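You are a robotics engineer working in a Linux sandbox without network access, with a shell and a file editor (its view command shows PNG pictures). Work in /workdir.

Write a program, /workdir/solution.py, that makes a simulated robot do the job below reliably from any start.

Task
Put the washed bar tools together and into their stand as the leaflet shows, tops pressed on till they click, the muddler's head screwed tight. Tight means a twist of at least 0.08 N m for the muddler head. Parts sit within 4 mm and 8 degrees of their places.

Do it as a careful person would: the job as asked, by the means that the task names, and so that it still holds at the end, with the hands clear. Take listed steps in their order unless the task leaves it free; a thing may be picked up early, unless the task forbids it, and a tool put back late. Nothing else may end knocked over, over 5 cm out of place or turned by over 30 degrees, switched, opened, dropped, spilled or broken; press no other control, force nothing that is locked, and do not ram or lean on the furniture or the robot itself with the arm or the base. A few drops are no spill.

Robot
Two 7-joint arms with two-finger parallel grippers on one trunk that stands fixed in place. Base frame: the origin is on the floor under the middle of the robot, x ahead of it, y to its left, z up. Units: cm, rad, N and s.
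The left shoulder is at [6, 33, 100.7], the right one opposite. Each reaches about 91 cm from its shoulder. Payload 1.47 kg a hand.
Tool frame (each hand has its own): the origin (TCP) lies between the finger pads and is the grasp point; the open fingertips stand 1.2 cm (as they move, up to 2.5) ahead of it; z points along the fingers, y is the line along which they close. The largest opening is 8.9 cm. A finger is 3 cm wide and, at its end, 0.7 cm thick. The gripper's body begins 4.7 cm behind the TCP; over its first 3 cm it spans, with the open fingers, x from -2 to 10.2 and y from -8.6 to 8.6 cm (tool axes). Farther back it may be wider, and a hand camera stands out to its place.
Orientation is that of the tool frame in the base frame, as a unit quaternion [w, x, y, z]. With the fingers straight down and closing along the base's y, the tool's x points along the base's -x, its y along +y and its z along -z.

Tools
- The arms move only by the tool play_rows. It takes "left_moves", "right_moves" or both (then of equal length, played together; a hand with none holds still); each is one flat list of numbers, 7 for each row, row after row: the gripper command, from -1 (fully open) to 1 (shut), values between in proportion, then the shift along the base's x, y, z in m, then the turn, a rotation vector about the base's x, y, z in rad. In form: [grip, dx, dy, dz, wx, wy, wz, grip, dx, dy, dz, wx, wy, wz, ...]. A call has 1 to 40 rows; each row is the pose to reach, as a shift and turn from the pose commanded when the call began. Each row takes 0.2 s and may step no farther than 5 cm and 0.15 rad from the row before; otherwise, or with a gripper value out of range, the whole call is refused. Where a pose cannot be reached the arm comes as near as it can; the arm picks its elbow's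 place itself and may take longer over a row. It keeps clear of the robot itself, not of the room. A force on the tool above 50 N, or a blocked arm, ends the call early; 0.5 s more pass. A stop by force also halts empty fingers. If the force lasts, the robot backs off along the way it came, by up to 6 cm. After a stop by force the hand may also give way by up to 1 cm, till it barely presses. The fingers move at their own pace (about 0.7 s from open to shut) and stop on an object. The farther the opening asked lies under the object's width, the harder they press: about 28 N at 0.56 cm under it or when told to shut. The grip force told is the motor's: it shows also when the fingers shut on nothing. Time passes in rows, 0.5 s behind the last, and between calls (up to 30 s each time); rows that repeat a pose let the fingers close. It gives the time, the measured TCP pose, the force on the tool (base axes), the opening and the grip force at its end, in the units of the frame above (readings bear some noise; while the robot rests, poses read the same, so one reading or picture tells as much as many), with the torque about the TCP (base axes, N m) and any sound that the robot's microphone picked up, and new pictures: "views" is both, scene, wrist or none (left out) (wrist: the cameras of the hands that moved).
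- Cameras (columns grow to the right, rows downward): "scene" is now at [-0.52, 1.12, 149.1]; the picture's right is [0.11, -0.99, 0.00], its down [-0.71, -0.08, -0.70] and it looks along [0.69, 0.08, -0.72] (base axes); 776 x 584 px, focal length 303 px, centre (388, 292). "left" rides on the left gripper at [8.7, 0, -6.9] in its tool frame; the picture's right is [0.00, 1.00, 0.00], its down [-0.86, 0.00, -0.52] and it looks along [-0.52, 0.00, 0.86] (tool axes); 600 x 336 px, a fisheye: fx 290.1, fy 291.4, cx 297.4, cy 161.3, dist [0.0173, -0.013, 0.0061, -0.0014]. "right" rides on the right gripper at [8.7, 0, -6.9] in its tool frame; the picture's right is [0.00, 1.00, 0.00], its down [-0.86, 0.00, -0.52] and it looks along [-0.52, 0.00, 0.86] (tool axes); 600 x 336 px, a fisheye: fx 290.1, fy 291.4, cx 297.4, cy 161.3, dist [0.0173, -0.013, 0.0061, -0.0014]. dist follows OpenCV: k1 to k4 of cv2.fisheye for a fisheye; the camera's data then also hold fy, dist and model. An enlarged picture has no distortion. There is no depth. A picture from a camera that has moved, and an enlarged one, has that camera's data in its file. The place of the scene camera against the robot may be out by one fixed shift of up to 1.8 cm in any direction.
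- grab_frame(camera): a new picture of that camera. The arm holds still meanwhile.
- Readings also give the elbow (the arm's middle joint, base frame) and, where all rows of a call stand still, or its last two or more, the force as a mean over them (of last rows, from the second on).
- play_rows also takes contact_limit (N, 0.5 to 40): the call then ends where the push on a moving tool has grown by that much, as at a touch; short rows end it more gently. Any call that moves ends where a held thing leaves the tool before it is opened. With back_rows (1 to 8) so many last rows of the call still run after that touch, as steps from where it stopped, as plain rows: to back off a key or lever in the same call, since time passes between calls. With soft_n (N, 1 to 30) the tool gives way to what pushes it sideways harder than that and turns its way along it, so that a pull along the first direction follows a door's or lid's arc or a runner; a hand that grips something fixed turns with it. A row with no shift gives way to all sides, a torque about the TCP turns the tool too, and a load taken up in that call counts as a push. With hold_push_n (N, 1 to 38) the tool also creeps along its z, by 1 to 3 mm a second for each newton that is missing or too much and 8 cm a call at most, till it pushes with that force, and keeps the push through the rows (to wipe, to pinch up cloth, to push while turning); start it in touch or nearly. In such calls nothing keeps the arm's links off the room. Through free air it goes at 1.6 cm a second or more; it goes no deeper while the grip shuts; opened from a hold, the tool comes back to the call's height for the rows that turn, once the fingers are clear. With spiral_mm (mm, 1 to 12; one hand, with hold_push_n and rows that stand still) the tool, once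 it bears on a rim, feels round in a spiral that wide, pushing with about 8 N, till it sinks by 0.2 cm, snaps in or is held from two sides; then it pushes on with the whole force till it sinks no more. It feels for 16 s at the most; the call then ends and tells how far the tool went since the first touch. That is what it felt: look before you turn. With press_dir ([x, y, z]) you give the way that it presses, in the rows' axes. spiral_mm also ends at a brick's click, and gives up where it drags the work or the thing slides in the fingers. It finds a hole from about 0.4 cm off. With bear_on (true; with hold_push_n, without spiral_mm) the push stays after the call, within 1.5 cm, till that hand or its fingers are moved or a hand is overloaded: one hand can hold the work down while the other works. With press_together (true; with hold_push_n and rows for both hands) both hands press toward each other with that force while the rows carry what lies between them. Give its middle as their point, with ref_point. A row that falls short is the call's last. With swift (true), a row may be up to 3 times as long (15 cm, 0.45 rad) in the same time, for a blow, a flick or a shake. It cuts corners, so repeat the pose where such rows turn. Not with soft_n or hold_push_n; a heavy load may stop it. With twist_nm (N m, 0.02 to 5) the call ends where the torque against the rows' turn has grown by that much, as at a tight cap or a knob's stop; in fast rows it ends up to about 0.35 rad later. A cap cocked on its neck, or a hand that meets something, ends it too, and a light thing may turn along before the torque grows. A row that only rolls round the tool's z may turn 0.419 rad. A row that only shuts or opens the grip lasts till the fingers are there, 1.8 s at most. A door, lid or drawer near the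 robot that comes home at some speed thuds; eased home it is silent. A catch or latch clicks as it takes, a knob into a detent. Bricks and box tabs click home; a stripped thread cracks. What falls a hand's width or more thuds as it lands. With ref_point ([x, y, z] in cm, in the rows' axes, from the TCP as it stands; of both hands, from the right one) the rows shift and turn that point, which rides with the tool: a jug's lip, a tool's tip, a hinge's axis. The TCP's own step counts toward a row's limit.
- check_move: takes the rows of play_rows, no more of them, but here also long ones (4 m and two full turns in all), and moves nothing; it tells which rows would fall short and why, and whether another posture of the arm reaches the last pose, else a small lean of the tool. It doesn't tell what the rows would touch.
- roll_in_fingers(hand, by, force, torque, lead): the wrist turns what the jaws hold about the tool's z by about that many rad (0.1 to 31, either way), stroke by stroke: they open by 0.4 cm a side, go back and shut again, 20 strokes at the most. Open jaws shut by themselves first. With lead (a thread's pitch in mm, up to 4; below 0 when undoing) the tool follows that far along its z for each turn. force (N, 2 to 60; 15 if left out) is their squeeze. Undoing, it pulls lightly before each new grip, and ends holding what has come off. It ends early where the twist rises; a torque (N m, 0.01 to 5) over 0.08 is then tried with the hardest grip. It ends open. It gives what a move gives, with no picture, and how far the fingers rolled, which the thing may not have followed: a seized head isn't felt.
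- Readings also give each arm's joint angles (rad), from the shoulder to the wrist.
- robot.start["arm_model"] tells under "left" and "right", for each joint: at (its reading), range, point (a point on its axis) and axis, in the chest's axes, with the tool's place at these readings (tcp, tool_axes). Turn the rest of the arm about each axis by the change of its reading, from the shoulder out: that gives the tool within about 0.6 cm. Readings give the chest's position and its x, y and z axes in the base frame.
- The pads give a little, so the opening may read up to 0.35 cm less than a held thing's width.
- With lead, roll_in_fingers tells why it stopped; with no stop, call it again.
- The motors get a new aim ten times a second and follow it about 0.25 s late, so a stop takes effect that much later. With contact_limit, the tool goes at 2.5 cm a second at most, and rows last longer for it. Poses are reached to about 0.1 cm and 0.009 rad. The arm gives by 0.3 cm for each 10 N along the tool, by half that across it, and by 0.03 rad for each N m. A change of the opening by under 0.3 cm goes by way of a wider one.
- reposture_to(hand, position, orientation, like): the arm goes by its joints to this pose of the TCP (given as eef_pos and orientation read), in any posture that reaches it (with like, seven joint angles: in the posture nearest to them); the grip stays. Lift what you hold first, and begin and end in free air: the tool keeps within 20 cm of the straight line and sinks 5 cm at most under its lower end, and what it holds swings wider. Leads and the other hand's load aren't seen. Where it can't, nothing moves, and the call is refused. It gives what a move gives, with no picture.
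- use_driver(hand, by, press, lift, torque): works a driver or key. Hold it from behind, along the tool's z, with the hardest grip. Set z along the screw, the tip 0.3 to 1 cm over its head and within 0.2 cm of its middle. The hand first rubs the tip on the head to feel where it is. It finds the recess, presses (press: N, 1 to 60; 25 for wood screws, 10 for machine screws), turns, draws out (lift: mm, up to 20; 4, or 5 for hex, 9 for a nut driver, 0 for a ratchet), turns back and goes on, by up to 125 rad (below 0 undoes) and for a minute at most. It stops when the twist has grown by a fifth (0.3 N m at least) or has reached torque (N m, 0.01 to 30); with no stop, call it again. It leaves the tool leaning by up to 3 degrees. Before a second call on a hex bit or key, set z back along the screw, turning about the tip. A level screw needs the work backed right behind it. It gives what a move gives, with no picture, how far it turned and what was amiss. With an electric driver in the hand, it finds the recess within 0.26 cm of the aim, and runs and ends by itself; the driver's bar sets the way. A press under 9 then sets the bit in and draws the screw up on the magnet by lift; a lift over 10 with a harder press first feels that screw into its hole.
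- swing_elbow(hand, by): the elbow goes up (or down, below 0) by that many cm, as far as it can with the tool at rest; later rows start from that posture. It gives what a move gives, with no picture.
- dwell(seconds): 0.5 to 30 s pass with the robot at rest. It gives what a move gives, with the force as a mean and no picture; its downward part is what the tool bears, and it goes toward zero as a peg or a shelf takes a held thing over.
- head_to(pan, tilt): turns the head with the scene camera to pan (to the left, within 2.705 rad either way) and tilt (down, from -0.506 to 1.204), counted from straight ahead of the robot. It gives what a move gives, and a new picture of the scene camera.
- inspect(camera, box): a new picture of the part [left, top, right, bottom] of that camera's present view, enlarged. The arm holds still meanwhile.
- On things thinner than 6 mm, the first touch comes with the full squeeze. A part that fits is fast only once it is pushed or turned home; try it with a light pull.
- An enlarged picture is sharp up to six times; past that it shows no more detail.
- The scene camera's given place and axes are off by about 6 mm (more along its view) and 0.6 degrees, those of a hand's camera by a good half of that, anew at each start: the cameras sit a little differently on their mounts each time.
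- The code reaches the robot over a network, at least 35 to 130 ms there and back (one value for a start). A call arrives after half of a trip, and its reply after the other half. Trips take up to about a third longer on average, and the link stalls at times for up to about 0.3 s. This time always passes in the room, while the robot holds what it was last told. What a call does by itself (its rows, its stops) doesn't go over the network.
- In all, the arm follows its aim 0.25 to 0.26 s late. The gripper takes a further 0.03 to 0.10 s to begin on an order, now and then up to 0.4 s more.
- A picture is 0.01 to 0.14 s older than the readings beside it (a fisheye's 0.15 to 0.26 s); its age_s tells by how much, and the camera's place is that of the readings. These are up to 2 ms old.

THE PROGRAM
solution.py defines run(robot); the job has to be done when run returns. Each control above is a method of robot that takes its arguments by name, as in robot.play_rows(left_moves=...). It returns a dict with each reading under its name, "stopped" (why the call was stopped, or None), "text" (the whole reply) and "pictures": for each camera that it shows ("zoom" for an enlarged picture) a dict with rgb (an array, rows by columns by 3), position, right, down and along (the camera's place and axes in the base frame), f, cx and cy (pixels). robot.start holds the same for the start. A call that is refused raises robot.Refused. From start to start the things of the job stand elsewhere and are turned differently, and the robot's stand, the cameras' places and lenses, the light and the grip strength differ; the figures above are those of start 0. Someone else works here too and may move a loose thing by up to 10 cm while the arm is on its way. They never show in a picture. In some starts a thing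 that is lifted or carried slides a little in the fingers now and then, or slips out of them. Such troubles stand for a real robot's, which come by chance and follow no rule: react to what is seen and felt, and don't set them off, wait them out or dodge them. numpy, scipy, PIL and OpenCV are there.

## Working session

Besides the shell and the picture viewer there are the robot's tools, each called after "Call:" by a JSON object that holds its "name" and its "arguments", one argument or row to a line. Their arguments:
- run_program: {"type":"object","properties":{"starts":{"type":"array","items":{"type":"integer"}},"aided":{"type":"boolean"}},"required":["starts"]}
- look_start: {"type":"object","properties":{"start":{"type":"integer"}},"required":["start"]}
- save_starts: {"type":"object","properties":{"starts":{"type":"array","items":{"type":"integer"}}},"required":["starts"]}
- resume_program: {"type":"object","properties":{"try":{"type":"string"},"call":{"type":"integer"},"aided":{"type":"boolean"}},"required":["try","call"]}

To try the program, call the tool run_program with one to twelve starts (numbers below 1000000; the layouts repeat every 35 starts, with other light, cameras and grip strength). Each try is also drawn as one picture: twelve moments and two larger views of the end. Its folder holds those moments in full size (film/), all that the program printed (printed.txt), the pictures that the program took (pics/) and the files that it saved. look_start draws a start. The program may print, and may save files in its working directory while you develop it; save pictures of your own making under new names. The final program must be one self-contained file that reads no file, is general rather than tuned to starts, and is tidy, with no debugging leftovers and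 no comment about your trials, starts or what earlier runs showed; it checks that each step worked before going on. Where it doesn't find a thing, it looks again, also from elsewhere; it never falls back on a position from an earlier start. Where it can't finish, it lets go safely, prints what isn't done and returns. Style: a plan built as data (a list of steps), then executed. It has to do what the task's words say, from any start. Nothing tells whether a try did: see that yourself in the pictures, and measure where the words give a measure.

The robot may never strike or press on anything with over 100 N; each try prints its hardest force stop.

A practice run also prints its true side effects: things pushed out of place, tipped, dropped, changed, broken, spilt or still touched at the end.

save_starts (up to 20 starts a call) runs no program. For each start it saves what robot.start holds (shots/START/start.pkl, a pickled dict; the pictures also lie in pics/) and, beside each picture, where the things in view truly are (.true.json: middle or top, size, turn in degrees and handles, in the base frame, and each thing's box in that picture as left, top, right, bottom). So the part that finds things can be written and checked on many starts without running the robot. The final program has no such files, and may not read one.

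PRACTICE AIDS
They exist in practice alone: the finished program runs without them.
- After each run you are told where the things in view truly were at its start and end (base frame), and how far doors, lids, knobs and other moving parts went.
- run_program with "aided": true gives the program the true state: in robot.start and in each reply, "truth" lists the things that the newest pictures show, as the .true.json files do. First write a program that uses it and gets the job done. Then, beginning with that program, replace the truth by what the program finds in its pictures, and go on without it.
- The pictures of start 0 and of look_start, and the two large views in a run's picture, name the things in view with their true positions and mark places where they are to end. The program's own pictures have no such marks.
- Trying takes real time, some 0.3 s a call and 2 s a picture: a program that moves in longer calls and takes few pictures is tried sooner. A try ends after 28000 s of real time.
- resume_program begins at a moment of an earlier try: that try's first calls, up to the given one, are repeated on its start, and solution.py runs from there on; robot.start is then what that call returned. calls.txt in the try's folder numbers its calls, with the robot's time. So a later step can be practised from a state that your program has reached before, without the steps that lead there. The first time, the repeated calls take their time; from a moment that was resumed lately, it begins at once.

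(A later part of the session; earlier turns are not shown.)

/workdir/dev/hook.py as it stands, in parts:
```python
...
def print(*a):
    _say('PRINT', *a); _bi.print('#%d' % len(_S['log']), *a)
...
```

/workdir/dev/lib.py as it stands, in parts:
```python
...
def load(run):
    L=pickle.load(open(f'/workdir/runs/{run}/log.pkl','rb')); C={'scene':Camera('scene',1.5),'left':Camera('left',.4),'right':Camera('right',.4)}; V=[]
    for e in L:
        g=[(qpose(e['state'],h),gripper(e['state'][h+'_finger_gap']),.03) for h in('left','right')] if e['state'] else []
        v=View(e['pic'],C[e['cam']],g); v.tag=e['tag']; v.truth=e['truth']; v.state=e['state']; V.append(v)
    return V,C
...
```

Call:
{"name": "run_program", "arguments": {
  "starts": [10,11,12,13,14,15,16,17,18,19],
  "aided": true
}}

```text
start 10: the program ran to its end; ended at 1149 s after 705 calls; force stops 0; side effects: none; picture: runs/015_start10/film.png
truly, at the start (base frame, cm): brass shaker body middle [73.7, 31.8, 84.9], turned -89.0 degrees; bitters bottle middle [72.2, 24.7, 84.8], turned -87.0 degrees; wooden muddler handle middle [62.9, 21.9, 86.9], turned -71.0 degrees; large thimble measure middle [63.8, -29.8, 83.3], turned -3.0 degrees; small thimble measure middle [55.6, -5.8, 82.7], turned -137.0 degrees; brass stirrer middle [72.2, -14.0, 89.9], turned -90.0 degrees; brass stirrer middle [72.2, -21.0, 89.9], turned -90.0 degrees; cocktail pick middle [66.7, -14.1, 85.1], turned -90.0 degrees; cocktail pick middle [61.3, -14.1, 85.1], turned -90.0 degrees; cocktail pick middle [66.7, -21.1, 85.1], turned -90.0 degrees; cocktail pick middle [61.3, -21.1, 85.1], turned -90.0 degrees; julep strainer middle [78.2, -17.5, 87.6], turned -90.0 degrees; lemon reamer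 middle [56.5, -27.8, 86.3], turned -118.0 degrees; brass strainer top middle [56.1, 24.4, 82.5], turned 89.0 degrees; brass shaker cap middle [59.5, 0.6, 81.0], turned -106.0 degrees; muddler head middle [55.0, 10.2, 81.3], turned -61.0 degrees
truly, at the end (base frame, cm): brass shaker body middle [74.5, 14.0, 85.7], turned -59.0 degrees; bitters bottle middle [71.1, 6.8, 85.6], turned -98.0 degrees; wooden muddler handle middle [71.2, 0.5, 87.7], turned -72.0 degrees; large thimble measure middle [66.1, 15.0, 84.1], turned 32.0 degrees; small thimble measure middle [65.4, 9.8, 83.5], turned -165.0 degrees; brass stirrer middle [77.2, 0.0, 90.1], turned -89.0 degrees; brass stirrer middle [77.1, -5.4, 90.1], turned -89.0 degrees; cocktail pick middle [65.0, -2.5, 85.3], turned -33.0 degrees; cocktail pick middle [65.2, 5.0, 85.3], turned -72.0 degrees; cocktail pick middle [64.9, -5.9, 85.3], turned -163.0 degrees; cocktail pick middle [65.0, 1.3, 85.3], turned -114.0 degrees; julep strainer middle [77.2, 6.9, 87.8], turned -90.0 degrees; lemon reamer middle [71.3, -5.4, 87.1], turned -101.0 degrees; brass strainer top middle [61.0, 42.4, 82.5], turned 122.0 degrees; brass shaker cap middle [59.5, 0.6, 81.0], turned -106.0 degrees; muddler head middle [71.2, 0.5, 94.7], turned -64.0 degrees
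#98 top: the top left the fingers
#102 top: no grip on the top keeps clear of the other things
#104 top: no grip on the top keeps clear of the other things
#106 top: no grip on the top keeps clear of the other things
#108 top: no grip on the top keeps clear of the other things
#110 top: no grip on the top keeps clear of the other things
#661 top: no grip on the top keeps clear of the other things
#663 top: no grip on the top keeps clear of the other things
#665 top: no grip on the top keeps clear of the other things
#667 top: no grip on the top keeps clear of the other things
#669 top: no grip on the top keeps clear of the other things
#671 top: no grip on the top keeps clear of the other things
#683 top: no grip on the top keeps clear of the other things
#685 top: no grip on the top keeps clear of the other things
#687 top: no grip on the top keeps clear of the other things
#689 top: no grip on the top keeps clear of the other things
#691 top: no grip on the top keeps clear of the other things
#693 top: no grip on the top keeps clear of the other things
#705 not done: press_on top, press_on cap

start 11: the program ran to its end; ended at 1195 s after 824 calls; force stops 0; side effects: none; picture: runs/015_start11/film.png
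truly, at the start (base frame, cm): brass shaker body middle [72.1, 41.3, 84.9], turned 13.0 degrees; bitters bottle middle [53.1, 24.1, 84.8], turned 48.0 degrees; wooden muddler handle middle [69.9, 31.6, 86.9], turned -93.0 degrees; large thimble measure middle [53.1, 14.1, 83.3], turned -120.0 degrees; small thimble measure middle [48.1, -0.3, 82.7], turned -114.0 degrees; brass stirrer middle [67.2, -9.0, 89.9], turned -90.0 degrees; brass stirrer middle [67.2, -16.0, 89.9], turned -90.0 degrees; cocktail pick middle [61.7, -9.1, 85.1], turned -90.0 degrees; cocktail pick middle [56.3, -9.1, 85.1], turned -90.0 degrees; cocktail pick middle [61.7, -16.1, 85.1], turned -90.0 degrees; cocktail pick middle [56.3, -16.1, 85.1], turned -90.0 degrees; julep strainer middle [73.2, -12.5, 87.6], turned -90.0 degrees; lemon reamer middle [57.4, -24.1, 86.3], turned -146.0 degrees; brass strainer top middle [58.8, 39.1, 82.5], turned -109.0 degrees; brass shaker cap middle [51.6, 30.9, 81.0], turned -165.0 degrees; muddler head middle [52.5, 6.2, 81.3], turned -177.0 degrees
truly, at the end (base frame, cm): brass shaker body middle [69.6, 19.1, 85.7], turned -1.0 degrees; bitters bottle middle [66.1, 11.9, 85.6], turned 54.0 degrees; wooden muddler handle middle [66.1, 5.5, 87.7], turned -109.0 degrees; large thimble measure middle [61.1, 19.9, 84.1], turned -111.0 degrees; small thimble measure middle [60.5, 14.7, 83.5], turned -18.0 degrees; brass stirrer middle [72.0, 4.5, 90.2], turned -92.0 degrees; brass stirrer middle [72.2, -0.5, 90.1], turned -90.0 degrees; cocktail pick middle [60.1, 2.4, 85.3], turned -36.0 degrees; cocktail pick middle [60.2, 9.6, 85.3], turned -67.0 degrees; cocktail pick middle [60.1, -1.1, 85.3], turned -106.0 degrees; cocktail pick middle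 [60.2, 6.2, 85.3], turned -113.0 degrees; julep strainer middle [72.1, 11.9, 87.8], turned -91.0 degrees; lemon reamer middle [66.2, -0.4, 87.1], turned -127.0 degrees; brass strainer top middle [69.6, 19.1, 92.3], turned -128.0 degrees; brass shaker cap middle [69.6, 19.1, 94.5], turned -130.0 degrees; muddler head middle [66.1, 5.5, 94.7], turned -127.0 degrees
#59 body: the body is not where it was
#824 all done

start 12: the program ran to its end; ended at 1156 s after 660 calls; force stops 0; side effects: none; picture: runs/015_start12/film.png
truly, at the start (base frame, cm): brass shaker body middle [73.6, 29.0, 84.9], turned -29.0 degrees; bitters bottle middle [74.6, 38.9, 84.8], turned 79.0 degrees; wooden muddler handle middle [65.2, 20.9, 86.9], turned -81.0 degrees; large thimble measure middle [59.2, 9.7, 83.3], turned 4.0 degrees; small thimble measure middle [59.7, -4.5, 82.7], turned 58.0 degrees; brass stirrer middle [70.7, -17.1, 89.9], turned -94.0 degrees; brass stirrer middle [70.3, -24.1, 89.9], turned -94.0 degrees; cocktail pick middle [65.3, -16.8, 85.1], turned -94.0 degrees; cocktail pick middle [59.9, -16.5, 85.1], turned -94.0 degrees; cocktail pick middle [64.8, -23.8, 85.1], turned -94.0 degrees; cocktail pick middle [59.4, -23.4, 85.1], turned -94.0 degrees; julep strainer middle [76.5, -20.9, 87.6], turned -94.0 degrees; lemon reamer middle [55.2, 1.5, 86.3], turned -158.0 degrees; brass strainer top middle [63.5, 28.8, 82.5], turned -79.0 degrees; brass shaker cap middle [55.8, 22.3, 81.0], turned -85.0 degrees; muddler head middle [73.1, 21.5, 81.3], turned 172.0 degrees
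truly, at the end (base frame, cm): brass shaker body middle [68.1, 19.7, 82.6], turned 114.0 degrees; bitters bottle middle [70.8, 2.8, 85.6], turned 34.0 degrees; wooden muddler handle middle [55.9, 24.0, 81.1], turned 22.0 degrees; large thimble measure middle [66.1, 11.3, 84.1], turned 8.0 degrees; small thimble measure middle [65.2, 6.0, 83.5], turned -7.0 degrees; brass stirrer middle [76.4, -4.3, 90.1], turned -94.0 degrees; brass stirrer middle [76.3, -9.7, 90.1], turned -96.0 degrees; cocktail pick middle [64.0, -6.0, 85.3], turned 174.0 degrees; cocktail pick middle [64.7, 1.2, 85.3], turned -57.0 degrees; cocktail pick middle [63.9, -9.9, 85.3], turned -168.0 degrees; cocktail pick middle [64.3, -2.7, 85.3], turned -30.0 degrees; julep strainer middle [76.9, 2.3, 87.8], turned -93.0 degrees; lemon reamer middle [70.1, -9.5, 87.1], turned -173.0 degrees; brass strainer top middle [63.6, 29.1, 82.5], turned -82.0 degrees; brass shaker cap middle [54.0, 21.5, 81.0], turned -76.0 degrees; muddler head middle [72.5, 24.6, 81.3], turned 173.0 degrees
#68 body: the body left the fingers
#104 stirrer 2: no longer in place: head
#337 large thimble: no longer in place: red syrup
#660 not done: put body, press_on top, press_on cap, put handle, put head, screw head

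start 13: the program ran to its end; ended at 1201 s after 770 calls; force stops 0; side effects: none; picture: runs/015_start13/film.png
truly, at the start (base frame, cm): brass shaker body middle [57.1, 14.8, 84.9], turned 5.0 degrees; bitters bottle middle [56.6, -8.5, 84.8], turned 89.0 degrees; wooden muddler handle middle [70.5, 15.8, 86.9], turned -83.0 degrees; large thimble measure middle [57.3, 6.6, 83.3], turned 171.0 degrees; small thimble measure middle [69.4, -39.0, 82.7], turned -20.0 degrees; brass stirrer middle [72.1, -24.9, 89.9], turned -89.0 degrees; brass stirrer middle [72.2, -31.9, 89.9], turned -89.0 degrees; cocktail pick middle [66.6, -25.1, 85.1], turned -89.0 degrees; cocktail pick middle [61.2, -25.3, 85.1], turned -89.0 degrees; cocktail pick middle [66.8, -32.1, 85.1], turned -89.0 degrees; cocktail pick middle [61.4, -32.3, 85.1], turned -89.0 degrees; julep strainer middle [78.2, -28.3, 87.6], turned -89.0 degrees; lemon reamer middle [56.9, -17.9, 86.3], turned -84.0 degrees; brass strainer top middle [56.4, 27.8, 82.5], turned 21.0 degrees; brass shaker cap middle [76.3, 16.6, 81.0], turned 26.0 degrees; muddler head middle [54.4, -1.9, 81.3], turned -152.0 degrees
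truly, at the end (base frame, cm): brass shaker body middle [74.5, 4.0, 85.7], turned 3.0 degrees; bitters bottle middle [71.2, -3.3, 85.6], turned 57.0 degrees; wooden muddler handle middle [71.1, -9.7, 87.7], turned -87.0 degrees; large thimble measure middle [66.0, 5.0, 84.1], turned 173.0 degrees; small thimble measure middle [65.5, -0.3, 83.5], turned 14.0 degrees; brass stirrer middle [77.2, -10.1, 90.1], turned -91.0 degrees; brass stirrer middle [77.1, -15.4, 90.1], turned -91.0 degrees; cocktail pick middle [64.9, -12.5, 85.3], turned -75.0 degrees; cocktail pick middle [64.8, -5.3, 85.3], turned -69.0 degrees; cocktail pick middle [64.9, -15.9, 85.3], turned -160.0 degrees; cocktail pick middle [64.8, -8.7, 85.3], turned -153.0 degrees; julep strainer middle [77.2, -3.3, 87.8], turned -90.0 degrees; lemon reamer middle [71.2, -15.5, 87.1], turned -86.0 degrees; brass strainer top middle [74.5, 4.0, 92.3], turned -10.0 degrees; brass shaker cap middle [74.5, 4.0, 94.5], turned 17.0 degrees; muddler head middle [71.1, -9.7, 94.7], turned -165.0 degrees
#770 all done

start 14: the program ran to its end; ended at 1161 s after 768 calls; force stops 0; side effects: none; picture: runs/015_start14/film.png
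truly, at the start (base frame, cm): brass shaker body middle [73.1, 39.3, 84.9], turned -69.0 degrees; bitters bottle middle [65.9, 24.3, 84.8], turned 81.0 degrees; wooden muddler handle middle [52.0, 22.9, 86.9], turned -52.0 degrees; large thimble measure middle [48.5, -1.8, 83.3], turned 172.0 degrees; small thimble measure middle [42.4, -0.8, 82.7], turned -5.0 degrees; brass stirrer middle [62.2, -14.0, 89.9], turned -90.0 degrees; brass stirrer middle [62.2, -21.0, 89.9], turned -90.0 degrees; cocktail pick middle [56.7, -14.1, 85.1], turned -90.0 degrees; cocktail pick middle [51.3, -14.1, 85.1], turned -90.0 degrees; cocktail pick middle [56.7, -21.1, 85.1], turned -90.0 degrees; cocktail pick middle [51.3, -21.1, 85.1], turned -90.0 degrees; julep strainer middle [68.2, -17.5, 87.6], turned -90.0 degrees; lemon reamer middle [52.2, -27.7, 86.3], turned 80.0 degrees; brass strainer top middle [56.4, 37.6, 82.5], turned 177.0 degrees; brass shaker cap middle [47.0, 5.2, 81.0], turned 0.0 degrees; muddler head middle [45.0, 24.0, 81.3], turned -156.0 degrees
truly, at the end (base frame, cm): brass shaker body middle [64.6, 13.9, 85.7], turned -82.0 degrees; bitters bottle middle [61.2, 6.8, 85.6], turned 78.0 degrees; wooden muddler handle middle [61.1, 0.5, 87.7], turned -56.0 degrees; large thimble measure middle [56.1, 15.0, 84.1], turned -168.0 degrees; small thimble measure middle [55.5, 9.8, 83.5], turned 17.0 degrees; brass stirrer middle [67.2, 0.0, 90.1], turned -88.0 degrees; brass stirrer middle [67.2, -5.4, 90.1], turned -88.0 degrees; cocktail pick middle [54.9, -2.5, 85.3], turned -92.0 degrees; cocktail pick middle [55.2, 4.6, 85.3], turned -71.0 degrees; cocktail pick middle [55.2, -6.0, 85.3], turned -107.0 degrees; cocktail pick middle [54.9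, 1.0, 85.3], turned -99.0 degrees; julep strainer middle [67.2, 6.8, 87.8], turned -90.0 degrees; lemon reamer middle [61.2, -5.5, 87.1], turned 100.0 degrees; brass strainer top middle [64.6, 13.9, 92.3], turned 93.0 degrees; brass shaker cap middle [64.6, 13.9, 94.5], turned 30.0 degrees; muddler head middle [61.1, 0.5, 94.7], turned -173.0 degrees
#59 body: the body is not where it was
#98 top: no longer in place: red syrup
#768 all done

start 15: the program ran to its end; ended at 1125 s after 727 calls; force stops 0; side effects: none; picture: runs/015_start15/film.png
truly, at the start (base frame, cm): brass shaker body middle [58.0, 26.2, 84.9], turned -92.0 degrees; bitters bottle middle [66.5, 37.8, 84.8], turned -111.0 degrees; wooden muddler handle middle [51.0, 23.2, 86.9], turned -89.0 degrees; large thimble measure middle [42.3, -4.2, 83.3], turned -92.0 degrees; small thimble measure middle [39.5, 14.4, 82.7], turned 56.0 degrees; brass stirrer middle [55.7, -13.2, 89.9], turned -96.0 degrees; brass stirrer middle [55.1, -20.2, 89.9], turned -96.0 degrees; cocktail pick middle [50.3, -12.8, 85.1], turned -96.0 degrees; cocktail pick middle [44.9, -12.3, 85.1], turned -96.0 degrees; cocktail pick middle [49.6, -19.8, 85.1], turned -96.0 degrees; cocktail pick middle [44.2, -19.2, 85.1], turned -96.0 degrees; julep strainer middle [61.4, -17.3, 87.6], turned -96.0 degrees; lemon reamer middle [58.6, -27.5, 86.3], turned 127.0 degrees; brass strainer top middle [55.6, 35.9, 82.5], turned -53.0 degrees; brass shaker cap middle [40.3, 26.4, 81.0], turned -122.0 degrees; muddler head middle [48.1, 35.9, 81.3], turned -168.0 degrees
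truly, at the end (base frame, cm): brass shaker body middle [59.7, 14.0, 85.7], turned -29.0 degrees; bitters bottle middle [56.3, 6.6, 85.6], turned -127.0 degrees; wooden muddler handle middle [56.3, 0.3, 87.7], turned -141.0 degrees; large thimble measure middle [51.1, 14.9, 84.1], turned -68.0 degrees; small thimble measure middle [50.5, 9.8, 83.5], turned 163.0 degrees; brass stirrer middle [62.2, 0.0, 90.1], turned -87.0 degrees; brass stirrer middle [62.2, -5.3, 90.1], turned -93.0 degrees; cocktail pick middle [49.9, -2.5, 85.3], turned -39.0 degrees; cocktail pick middle [49.9, 4.6, 85.3], turned -81.0 degrees; cocktail pick middle [49.9, -6.1, 85.3], turned -111.0 degrees; cocktail pick middle [50.2, 1.0, 85.3], turned -102.0 degrees; julep strainer middle [62.3, 6.8, 87.8], turned -90.0 degrees; lemon reamer middle [56.3, -5.4, 87.1], turned 150.0 degrees; brass strainer top middle [59.7, 14.0, 92.3], turned -120.0 degrees; brass shaker cap middle [59.7, 14.0, 94.5], turned -129.0 degrees; muddler head middle [56.3, 0.3, 94.7], turned 153.0 degrees
#727 all done

start 16: the program ran to its end; ended at 1117 s after 715 calls; force stops 0; side effects: none; picture: runs/015_start16/film.png
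truly, at the start (base frame, cm): brass shaker body middle [67.9, 31.0, 84.9], turned 33.0 degrees; bitters bottle middle [63.6, 21.0, 84.8], turned -170.0 degrees; wooden muddler handle middle [56.4, 21.4, 86.9], turned -122.0 degrees; large thimble measure middle [48.3, 1.5, 83.3], turned 179.0 degrees; small thimble measure middle [47.3, -14.2, 82.7], turned -84.0 degrees; brass stirrer middle [59.9, -22.1, 89.9], turned -83.0 degrees; brass stirrer middle [60.7, -29.1, 89.9], turned -83.0 degrees; cocktail pick middle [54.4, -22.9, 85.1], turned -83.0 degrees; cocktail pick middle [49.1, -23.6, 85.1], turned -83.0 degrees; cocktail pick middle [55.3, -29.8, 85.1], turned -83.0 degrees; cocktail pick middle [50.0, -30.5, 85.1], turned -83.0 degrees; julep strainer middle [66.2, -24.8, 87.6], turned -83.0 degrees; lemon reamer middle [47.9, -7.1, 86.3], turned 40.0 degrees; brass strainer top middle [57.7, 28.7, 82.5], turned 7.0 degrees; brass shaker cap middle [45.1, 7.0, 81.0], turned -16.0 degrees; muddler head middle [49.0, 20.1, 81.3], turned -86.0 degrees
truly, at the end (base frame, cm): brass shaker body middle [64.7, 9.1, 85.7], turned 11.0 degrees; bitters bottle middle [61.2, 1.7, 85.6], turned -173.0 degrees; wooden muddler handle middle [61.1, -4.5, 87.7], turned -174.0 degrees; large thimble measure middle [56.0, 10.0, 84.1], turned -165.0 degrees; small thimble measure middle [55.3, 4.7, 83.5], turned 20.0 degrees; brass stirrer middle [67.3, -5.0, 90.1], turned -90.0 degrees; brass stirrer middle [67.2, -10.4, 90.1], turned -89.0 degrees; cocktail pick middle [54.9, -7.5, 85.3], turned -70.0 degrees; cocktail pick middle [55.2, 0.0, 85.3], turned -59.0 degrees; cocktail pick middle [55.2, -11.1, 85.3], turned -86.0 degrees; cocktail pick middle [54.8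, -3.7, 85.3], turned -142.0 degrees; julep strainer middle [67.2, 1.8, 87.8], turned -90.0 degrees; lemon reamer middle [61.2, -10.4, 87.1], turned 31.0 degrees; brass strainer top middle [64.7, 9.1, 92.3], turned 19.0 degrees; brass shaker cap middle [64.7, 9.1, 94.5], turned -6.0 degrees; muddler head middle [61.1, -4.5, 94.7], turned -103.0 degrees
#715 all done

start 17: the program ran to its end; ended at 1175 s after 755 calls; force stops 0; side effects: none; picture: runs/015_start17/film.png
truly, at the start (base frame, cm): brass shaker body middle [70.5, 21.7, 84.9], turned -98.0 degrees; bitters bottle middle [58.5, 11.4, 84.8], turned -102.0 degrees; wooden muddler handle middle [52.5, 12.2, 86.9], turned -111.0 degrees; large thimble measure middle [48.8, 6.8, 83.3], turned -20.0 degrees; small thimble measure middle [42.7, -14.1, 82.7], turned -174.0 degrees; brass stirrer middle [57.2, -29.0, 89.9], turned -90.0 degrees; brass stirrer middle [57.2, -36.0, 89.9], turned -90.0 degrees; cocktail pick middle [51.7, -29.1, 85.1], turned -90.0 degrees; cocktail pick middle [46.3, -29.1, 85.1], turned -90.0 degrees; cocktail pick middle [51.7, -36.1, 85.1], turned -90.0 degrees; cocktail pick middle [46.3, -36.1, 85.1], turned -90.0 degrees; julep strainer middle [63.2, -32.5, 87.6], turned -90.0 degrees; lemon reamer middle [58.7, -43.0, 86.3], turned 9.0 degrees; brass strainer top middle [44.9, 16.0, 82.5], turned -50.0 degrees; brass shaker cap middle [42.9, 6.6, 81.0], turned -96.0 degrees; muddler head middle [43.3, -20.4, 81.3], turned -102.0 degrees
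truly, at the end (base frame, cm): brass shaker body middle [59.5, -1.1, 85.7], turned -121.0 degrees; bitters bottle middle [56.2, -8.1, 85.6], turned -86.0 degrees; wooden muddler handle middle [56.1, -14.5, 87.7], turned -167.0 degrees; large thimble measure middle [51.1, 0.0, 84.1], turned -24.0 degrees; small thimble measure middle [50.5, -5.2, 83.5], turned -139.0 degrees; brass stirrer middle [62.3, -15.0, 90.1], turned -90.0 degrees; brass stirrer middle [62.2, -20.5, 90.1], turned -91.0 degrees; cocktail pick middle [49.9, -17.5, 85.3], turned -80.0 degrees; cocktail pick middle [50.1, -10.0, 85.3], turned -65.0 degrees; cocktail pick middle [50.1, -21.2, 85.3], turned -143.0 degrees; cocktail pick middle [49.9, -13.7, 85.3], turned -148.0 degrees; julep strainer middle [62.3, -8.3, 87.8], turned -92.0 degrees; lemon reamer middle [56.1, -20.5, 87.1], turned 34.0 degrees; brass strainer top middle [59.5, -1.1, 92.3], turned -65.0 degrees; brass shaker cap middle [59.5, -1.1, 94.5], turned -123.0 degrees; muddler head middle [56.1, -14.5, 94.7], turned -27.0 degrees
#95 top: the top left the fingers
#755 all done

start 18: the program ran to its end; ended at 1148 s after 748 calls; force stops 0; side effects: none; picture: runs/015_start18/film.png
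truly, at the start (base frame, cm): brass shaker body middle [70.2, 24.5, 84.9], turned 128.0 degrees; bitters bottle middle [51.3, 25.8, 84.8], turned -118.0 degrees; wooden muddler handle middle [61.4, 12.9, 86.9], turned -74.0 degrees; large thimble measure middle [51.3, -13.2, 83.3], turned 14.0 degrees; small thimble measure middle [49.0, -7.3, 82.7], turned -117.0 degrees; brass stirrer middle [65.7, -26.8, 89.9], turned -88.0 degrees; brass stirrer middle [66.0, -33.8, 89.9], turned -88.0 degrees; cocktail pick middle [60.2, -27.1, 85.1], turned -88.0 degrees; cocktail pick middle [54.8, -27.4, 85.1], turned -88.0 degrees; cocktail pick middle [60.5, -34.1, 85.1], turned -88.0 degrees; cocktail pick middle [55.1, -34.3, 85.1], turned -88.0 degrees; julep strainer middle [71.9, -30.0, 87.6], turned -88.0 degrees; lemon reamer middle [53.7, -42.8, 86.3], turned -75.0 degrees; brass strainer top middle [53.1, 17.0, 82.5], turned -62.0 degrees; brass shaker cap middle [67.4, 11.9, 81.0], turned 96.0 degrees; muddler head middle [52.8, 5.1, 81.3], turned 100.0 degrees
truly, at the end (base frame, cm): brass shaker body middle [69.7, -0.9, 85.7], turned 32.0 degrees; bitters bottle middle [66.1, -8.2, 85.6], turned 171.0 degrees; wooden muddler handle middle [66.1, -14.6, 87.7], turned -111.0 degrees; large thimble measure middle [60.9, 0.1, 84.1], turned 19.0 degrees; small thimble measure middle [60.4, -5.2, 83.5], turned -91.0 degrees; brass stirrer middle [72.2, -15.0, 90.1], turned -91.0 degrees; brass stirrer middle [72.1, -20.5, 90.1], turned -93.0 degrees; cocktail pick middle [60.2, -17.5, 85.3], turned 1.0 degrees; cocktail pick middle [59.9, -10.4, 85.3], turned -68.0 degrees; cocktail pick middle [60.2, -21.2, 85.3], turned -145.0 degrees; cocktail pick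 middle [60.1, -14.0, 85.3], turned -138.0 degrees; julep strainer middle [72.1, -8.3, 87.8], turned -90.0 degrees; lemon reamer middle [66.1, -20.4, 87.1], turned -52.0 degrees; brass strainer top middle [69.7, -0.9, 92.3], turned -58.0 degrees; brass shaker cap middle [69.7, -0.9, 94.5], turned 177.0 degrees; muddler head middle [66.1, -14.6, 94.7], turned 81.0 degrees
#748 all done

start 19: the program ran to its end; ended at 1179 s after 742 calls; force stops 0; side effects: none; picture: runs/015_start19/film.png
truly, at the start (base frame, cm): brass shaker body middle [71.5, 39.3, 84.9], turned 83.0 degrees; bitters bottle middle [71.4, 23.0, 84.8], turned -162.0 degrees; wooden muddler handle middle [60.6, 27.5, 86.9], turned -108.0 degrees; large thimble measure middle [50.7, -1.9, 83.3], turned -91.0 degrees; small thimble measure middle [54.3, 9.3, 82.7], turned -67.0 degrees; brass stirrer middle [65.2, -14.7, 89.9], turned -89.0 degrees; brass stirrer middle [65.3, -21.7, 89.9], turned -89.0 degrees; cocktail pick middle [59.7, -14.9, 85.1], turned -89.0 degrees; cocktail pick middle [54.3, -15.0, 85.1], turned -89.0 degrees; cocktail pick middle [59.9, -21.9, 85.1], turned -89.0 degrees; cocktail pick middle [54.5, -22.0, 85.1], turned -89.0 degrees; julep strainer middle [71.3, -18.1, 87.6], turned -89.0 degrees; lemon reamer middle [78.8, -24.5, 86.3], turned -112.0 degrees; brass strainer top middle [61.2, 35.7, 82.5], turned -25.0 degrees; brass shaker cap middle [53.8, 39.2, 81.0], turned 172.0 degrees; muddler head middle [61.9, 22.3, 81.3], turned -4.0 degrees
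truly, at the end (base frame, cm): brass shaker body middle [69.6, 13.9, 85.7], turned 46.0 degrees; bitters bottle middle [66.2, 6.8, 85.6], turned -146.0 degrees; wooden muddler handle middle [66.1, 0.5, 87.7], turned -115.0 degrees; large thimble measure middle [61.1, 15.0, 84.1], turned -89.0 degrees; small thimble measure middle [60.4, 9.9, 83.5], turned -55.0 degrees; brass stirrer middle [72.6, 0.1, 90.2], turned -89.0 degrees; brass stirrer middle [72.1, -5.3, 90.1], turned -89.0 degrees; cocktail pick middle [59.9, -2.6, 85.3], turned -29.0 degrees; cocktail pick middle [59.9, 4.6, 85.3], turned -71.0 degrees; cocktail pick middle [59.8, -6.1, 85.3], turned -119.0 degrees; cocktail pick middle [60.1, 1.0, 85.3], turned -97.0 degrees; julep strainer middle [72.3, 6.8, 87.8], turned -90.0 degrees; lemon reamer middle [66.1, -5.4, 87.1], turned -94.0 degrees; brass strainer top middle [69.6, 13.9, 92.3], turned 0.0 degrees; brass shaker cap middle [69.6, 13.9, 94.5], turned 118.0 degrees; muddler head middle [66.1, 0.5, 94.7], turned -6.0 degrees
#742 all done
```

```bash
cd /workdir/runs; sed -n '/=====/,$p' 015_start12/trace.txt | cut -c1-230 | head -24; echo; sed -n '/press_on top/,$p' 015_start10/trace.txt | cut -c1-230| head -12; echo; sed -n '/press_on top/,$p' 015_start17/trace.txt | cut -c1-230| head -12; sed -n 62,70p 015_start12/calls.txt | cut -c1-200; ls 015_start12/film
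```

```text
#51 t66 ===== put body
#51 t66 transfer body left p30 h-3 r1.6 o7.4 -> left p30 h-15 r1.6 o7.4 (1s)
#58 t108 confirm body [73.60 28.98 80.00] tilt 0.0 yaw 0 score 0.96 TRUE d[-0.   -0.02  0.  ] yaw 61.0 {'tilt': 0} stand [71.19  6.81] (4s)
#64 t116 close_on body gap 5.47 of 5.64 F[ 0.5 -0.8  0.4] (2s)
#68 t122    play_rows left {} [] stopped in row 1 (left hand): the held thing left the tool; the commanded pose is now the  [73.91, 13.04, 93.77] F [-0.1, 0.7, 0.0] T [0.01, 0.03, 0.0] g 0.0
#68 t122 PRINT body: the body left the fingers
#72 t127 identify [('body', 'None', False), ('cap', '[53.98 21.51 80.00] tilt 0.0 yaw 0', np.False_), ('handle', 'None', False), ('head', 'None', False)] (5s)
#86 t174 identify [('body', 'None', False), ('handle', 'None', False), ('head', '[72.59 24.71 80.00] tilt 0.0 yaw 0', np.False_)] (8s)
#100 t198 identify [('body', 'None', False), ('handle', 'None', False)] (15s)
#100 t198 ===== put stirrer 2
#100 t198 transfer stirrer 2 right p40 h-15 r1.2 o2.3 -> right p40 h-15 r1.4 o1.7 (3s)
#104 t221 PRINT stirrer 2: no longer in place: head
#108 t226 identify [('body', 'None', False), ('handle', 'None', False), ('head', 'None', np.False_)] (5s)
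#122 t247 identify [('body', 'None', False), ('handle', 'None', False), ('head', '[72.62 24.69 80.00] tilt 0.0 yaw 0', np.True_)] (9s)
#136 t272 identify [('body', 'None', False), ('handle', 'None', False)] (11s)
#136 t272 ===== put stirrer 2
#136 t272 transfer stirrer 2 right p40 h-15 r1.2 o2.3 -> right p40 h-15 r1.4 o1.7 (3s)
#143 t294 confirm stirrer 2 [70.25 -24.05 80.60] tilt 0.2 yaw -3 score 0.68 TRUE d[-0.02  0.02  0.05] yaw -4.0 {'tilt': 0} stand [70.84  2.72] (3s)
#149 t302 close_on stirrer 2 gap 0.59 of 0.54 F[ 0.  -0.3  0. ] (3s)
#155 t311 in hand stirrer 2 [76.25 -9.89 85.03] tilt 0.5 yaw -3 moved [ 0.06 -0.03  0.  ] score 0.74 n2 TRUE d[-0.01 -0.03 -0.03] yaw -3.0 {'tilt': 0}
#161 t322    play_rows right {'contact_limit': 3} [] stopped in row 28 (right hand): the force on the tool changed by as much as was asked; the [75.48, -9.5, 93.09] F [0.3, -0.2, 0.9] T [-0.02, -0.05, 0.0] g 0.59
#161 t322 lower stirrer 2 True short -0.00 off [0.15 0.06] (14s)
#165 t325 confirm stirrer 2 [76.15 -9.73 80.80] tilt 0.4 yaw -5 score 0.70 TRUE d[-0.1  -0.05  0.05] yaw -6.0 {'tilt': 0} stand [70.8   2.71] (4s)
#169 t331 identify [('body', 'None', False), ('handle', 'None', False)] (5s)

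#84 t137 ===== press_on top
#84 t137 transfer top left p25 h-10 r1.6 o4.3 -> left p25 h-15 r1.6 o4.3 (0s)
#91 t150 confirm top [56.19 24.40 80.00] tilt 0.0 yaw 0 score 0.79 TRUE d[ 0.09 -0.    0.05] yaw 179.0 {'tilt': 0} stand [71.17  6.83] (4s)
#96 t156 close_on top gap 2.53 of 2.54 F[ 0.  -0.3  0. ] (1s)
#98 t161    play_rows left {} ['heard: thud'] stopped in row 15 (left hand): the held thing left the tool; the commanded pose is now the [63.62, 17.48, 101.38] F [1.3, -0.5, -1.3] T [0.0, 0.0, 0.0] g 0.0
#98 t161 PRINT top: the top left the fingers
#102 t165 identify [('top', '[61.04 42.52 80.00] tilt 0.0 yaw 0', np.False_)] (2s)
#102 t165 ===== press_on top
#102 t165 transfer top NONE (1s)
#102 t165 transfer top NONE (1s)
#102 t165 transfer top NONE (1s)
#102 t165 PRINT top: no grip on the top keeps clear of the other things

#80 t140 ===== press_on top
#80 t140 transfer top left p25 h-24 r1.6 o4.3 -> left p25 h-32 r1.6 o4.3 (0s)
#87 t154 confirm top [44.99 15.96 80.00] tilt 0.0 yaw 0 score 0.80 TRUE d[ 0.09 -0.04  0.05] yaw 40.0 {'tilt': 0} stand [56.18 -8.25] (5s)
#93 t160 close_on top gap 2.57 of 2.54 F[-0.1  0.   0.4] (2s)
#95 t165    play_rows left {} [] stopped in row 8 (left hand): the held thing left the tool; the commanded pose is now the  [45.14, 12.14, 97.75] F [-0.8, -1.0, 0.1] T [0.08, -0.01, 0.04] g 0.02
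#95 t165 PRINT top: the top left the fingers
#99 t169 identify [('top', '[45.30 16.97 80.00] tilt 0.0 yaw 0', np.False_)] (3s)
#99 t169 ===== press_on top
#99 t169 transfer top left p25 h-22 r1.6 o4.3 -> left p25 h-32 r1.6 o4.3 (1s)
#106 t186 confirm top [45.25 16.93 80.00] tilt 0.0 yaw 0 score 0.81 TRUE d[ 0.05 -0.07  0.05] yaw 35.0 {'tilt': 0} stand [56.18 -8.25] (4s)
#112 t193 close_on top gap 2.52 of 2.54 F[-0.3  0.1  0.1] (1s)
#118 t201 in hand top [59.60 -1.07 91.59] tilt 0.6 yaw -10 moved [ 0.03 -0.06  0.  ] score 0.75 n2 TRUE d[ 0.08 -0.05  0.04] yaw 24.0 {'tilt': 0}
62 113.1 s play_rows
63 113.9 s play_rows
64 115.5 s play_rows
65 116.9 s play_rows
66 119.9 s play_rows
67 120.7 s play_rows
68 121.9 s play_rows
69 126.4 s play_rows
70 127.2 s reposture_to
00_0s.png
01_21s.png
02_59s.png
03_109s.png
04_194s.png
05_261s.png
06_386s.png
07_476s.png
08_661s.png
09_828s.png
10_1083s.png
11_1156s.png
```

View /workdir/runs/015_start12/film.png

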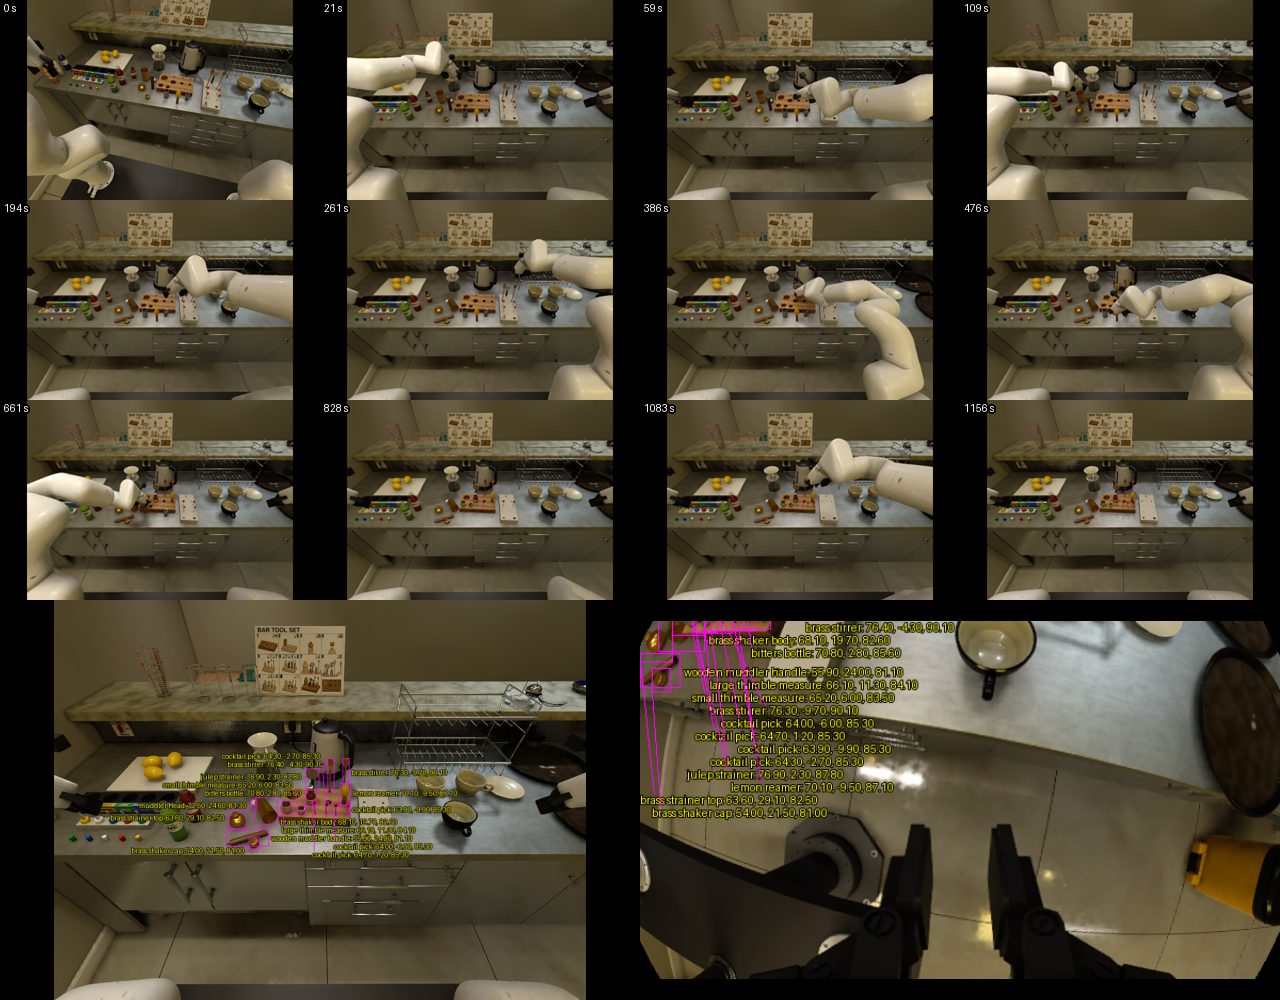

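```bash
cd /workdir/dev; cat > w1.py <<'EOF'
import pickle,numpy as np,sys
np.set_printoptions(linewidth=200,suppress=True,precision=2)
for run,a,b in (('015_start12',63,70),('015_start10',95,99),('015_start17',92,96)):
    L=pickle.load(open(f'../runs/{run}/log.pkl','rb'))['log']
    print(run)
    for i in range(a-1,b):
        e=L[i]; r=e['reply']; m=e['args'].get('left_moves')
        m=np.array(m).reshape(-1,7) if m else None
        print(i+1,e['name'],r.get('t'),r.get('left_eef_pos'),'gap',r.get('left_finger_gap'),'gf',r.get('left_grip_force'),'F',r.get('left_wrist_force'),'rows',None if m is None else len(m),(r.get('stopped') or '')[:70],[l for l in r['text'].splitlines() if l.startswith('heard')])
        if m is not None and (r.get('stopped') or len(m)>8): print(np.c_[m[:,1:4]*100,m[:,4:]][:: max(1,len(m)//16)].T)
EOF
python3 w1.py
```

```text
015_start12
63 play_rows 113.9 [73.34, 29.01, 89.14] gap 7.39 gf 0.1 F [-0.3, -0.6, 0.1] rows 1  []
64 play_rows 115.5 [73.34, 29.0, 89.14] gap 5.47 gf 27.9 F [0.5, -0.8, 0.4] rows 1  []
65 play_rows 116.9 [73.42, 28.89, 90.63] gap 5.47 gf 27.4 F [0.0, 0.7, -1.1] rows 4  []
66 play_rows 119.9 [74.49, 14.55, 94.89] gap 5.59 gf 27.4 F [1.3, 5.3, 1.4] rows 11  []
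[[  0.     0.     0.     0.15   0.3    0.46   0.61   0.76   0.91   0.91   0.91]
 [  0.     0.     0.    -2.47  -4.94  -7.41  -9.88 -12.35 -14.82 -14.82 -14.82]
 [  2.     4.     4.     4.     4.01   4.01   4.02   4.02   4.03   4.03   4.03]
 [  0.     0.     0.     0.     0.     0.     0.     0.     0.     0.     0.  ]
 [  0.     0.     0.    -0.    -0.    -0.    -0.    -0.    -0.    -0.    -0.  ]
 [  0.     0.     0.    -0.04  -0.07  -0.11  -0.14  -0.18  -0.21  -0.21  -0.21]]
67 play_rows 120.7 [74.56, 14.45, 94.43] gap 5.59 gf 28.3 F [0.8, 7.8, 4.0] rows 1  []
68 play_rows 121.9 [73.91, 13.04, 93.77] gap 0.0 gf 22.1 F [-0.1, 0.7, 0.0] rows 1 stopped in row 1 (left hand): the held thing left the tool; the comman []
[[-0.22]
 [-0.39]
 [-0.24]
 [ 0.  ]
 [ 0.  ]
 [ 0.  ]]
69 play_rows 126.4 [37.7, 48.06, 114.03] gap 0.0 gf 22.4 F [-0.4, 0.0, -0.2] rows 19  []
[[  0.     0.     0.    -2.56  -5.13  -7.69 -10.26 -12.83 -15.39 -17.95 -20.52 -23.08 -25.65 -28.21 -30.78 -33.34 -35.91 -35.91 -35.91]
 [  0.     0.     0.     2.5    4.99   7.49   9.99  12.49  14.98  17.48  19.98  22.47  24.97  27.47  29.97  32.46  34.96  34.96  34.96]
 [  3.06   6.12   6.12   7.12   8.13   9.14  10.15  11.16  12.17  13.17  14.18  15.19  16.2   17.21  18.21  19.22  20.23  20.23  20.23]
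 [  0.     0.     0.     0.     0.     0.     0.     0.01   0.01   0.01   0.01   0.01   0.01   0.01   0.01   0.02   0.02   0.02   0.02]
 [  0.     0.     0.    -0.    -0.    -0.    -0.    -0.    -0.    -0.    -0.    -0.    -0.    -0.    -0.01  -0.01  -0.01  -0.01  -0.01]
 [  0.     0.     0.     0.01   0.01   0.02   0.03   0.04   0.04   0.05   0.06   0.07   0.07   0.08   0.09   0.1    0.1    0.1    0.1 ]]
70 reposture_to 127.2 [37.98, 48.01, 114.06] gap 0.0 gf 22.7 F [-0.3, -0.1, 0.9] rows None  []
015_start10
95 play_rows 154.5 [56.1, 24.44, 86.81] gap 4.35 gf 0.0 F [-0.3, -0.3, -0.5] rows 5  []
96 play_rows 155.5 [56.11, 24.44, 86.82] gap 2.53 gf 28.1 F [0.0, -0.3, 0.0] rows 1  []
97 play_rows 156.9 [56.04, 24.45, 88.33] gap 2.53 gf 27.2 F [0.3, 0.1, -0.2] rows 4  []
98 play_rows 160.8 [63.62, 17.48, 101.38] gap 0.0 gf 22.5 F [1.3, -0.5, -1.3] rows 20 stopped in row 15 (left hand): the held thing left the tool; the comma ['heard: thud']
[[  0.     0.     0.     0.     0.     0.     0.     0.73   1.46   2.19   2.19   4.5    6.81   9.12  11.43  13.75  16.06  18.37  18.37  18.37]
 [  0.     0.     0.     0.     0.     0.     0.    -1.73  -3.46  -5.19  -5.19  -5.93  -6.68  -7.42  -8.16  -8.9   -9.64 -10.39 -10.39 -10.39]
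 [  2.17   4.33   6.5    8.67  10.83  13.    13.    13.    13.    13.    13.    13.    13.    13.    13.    13.    13.    13.    13.    10.64]
 [  0.     0.     0.     0.     0.     0.     0.    -0.    -0.    -0.    -0.    -0.    -0.    -0.    -0.    -0.    -0.    -0.    -0.    -0.  ]
 [  0.     0.     0.     0.     0.     0.     0.    -0.    -0.    -0.    -0.    -0.    -0.    -0.    -0.    -0.    -0.    -0.    -0.    -0.  ]
 [  0.     0.     0.     0.     0.     0.     0.    -0.02  -0.03  -0.05  -0.05  -0.06  -0.06  -0.07  -0.08  -0.08  -0.09  -0.1   -0.1   -0.1 ]]
99 play_rows 164.5 [37.76, 48.09, 114.09] gap 0.0 gf 23.1 F [0.8, -0.4, -0.2] rows 15  []
[[  0.     0.    -2.33  -4.66  -6.99  -9.32 -11.65 -13.97 -16.3  -18.63 -20.96 -23.29 -25.62 -25.62 -25.62]
 [  0.     0.     2.77   5.55   8.32  11.1   13.87  16.65  19.42  22.2   24.97  27.75  30.52  30.52  30.52]
 [  0.     0.     1.15   2.29   3.44   4.59   5.74   6.88   8.03   9.18  10.33  11.47  12.62  12.62  12.62]
 [  0.     0.    -0.    -0.    -0.01  -0.01  -0.01  -0.01  -0.01  -0.01  -0.02  -0.02  -0.02  -0.02  -0.02]
 [  0.     0.    -0.01  -0.02  -0.02  -0.03  -0.04  -0.05  -0.06  -0.07  -0.07  -0.08  -0.09  -0.09  -0.09]
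 [  0.     0.     0.01   0.01   0.02   0.02   0.03   0.03   0.04   0.05   0.05   0.06   0.06   0.06   0.06]]
015_start17
92 play_rows 159.5 [44.89, 15.95, 86.75] gap 4.32 gf 0.2 F [0.4, 0.2, 0.0] rows 1  []
93 play_rows 160.5 [44.89, 15.96, 86.77] gap 2.57 gf 27.9 F [-0.1, 0.0, 0.4] rows 1  []
94 play_rows 161.9 [44.91, 15.86, 88.31] gap 2.57 gf 27.5 F [-0.2, -0.9, 0.0] rows 4  []
95 play_rows 164.6 [45.14, 12.14, 97.75] gap 0.02 gf 21.4 F [-0.8, -1.0, 0.1] rows 19 stopped in row 8 (left hand): the held thing left the tool; the comman []
[[  0.     0.     0.     0.     0.     0.07   0.14   0.21   0.28   0.28   2.32   4.36   6.4    8.44  10.48  12.52  14.56  14.56  14.56]
 [  0.     0.     0.     0.     0.    -2.12  -4.23  -6.35  -8.46  -8.46  -9.67 -10.88 -12.09 -13.3  -14.51 -15.72 -16.93 -16.93 -16.93]
 [  2.25   4.5    6.75   9.     9.     9.21   9.41   9.62   9.82   9.82   9.94  10.06  10.18  10.29  10.41  10.53  10.65  10.65  10.65]
 [  0.     0.     0.     0.     0.     0.     0.     0.     0.     0.     0.     0.     0.     0.     0.     0.     0.     0.     0.  ]
 [  0.     0.     0.     0.     0.     0.     0.     0.     0.     0.     0.     0.     0.     0.     0.     0.     0.     0.     0.  ]
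 [  0.     0.     0.     0.     0.    -0.02  -0.04  -0.06  -0.08  -0.08  -0.09  -0.1   -0.11  -0.12  -0.14  -0.15  -0.16  -0.16  -0.16]]
96 play_rows 168.2 [38.24, 48.15, 113.96] gap 0.02 gf 21.0 F [-0.6, -0.4, -0.1] rows 14  []
[[ 0.    0.   -0.71 -1.43 -2.14 -2.86 -3.57 -4.28 -5.   -5.71 -6.43 -7.14 -7.14 -7.14]
 [ 0.    0.    3.59  7.17 10.76 14.34 17.93 21.52 25.1  28.69 32.27 35.86 35.86 35.86]
 [ 2.12  2.12  3.54  4.95  6.36  7.77  9.19 10.6  12.01 13.42 14.84 16.25 16.25 16.25]
 [ 0.    0.   -0.   -0.01 -0.01 -0.01 -0.01 -0.02 -0.02 -0.02 -0.03 -0.03 -0.03 -0.03]
 [ 0.    0.   -0.01 -0.02 -0.02 -0.03 -0.04 -0.05 -0.06 -0.06 -0.07 -0.08 -0.08 -0.08]
 [ 0.    0.    0.03  0.06  0.08  0.11  0.14  0.17  0.19  0.22  0.25  0.28  0.28  0.28]]
```

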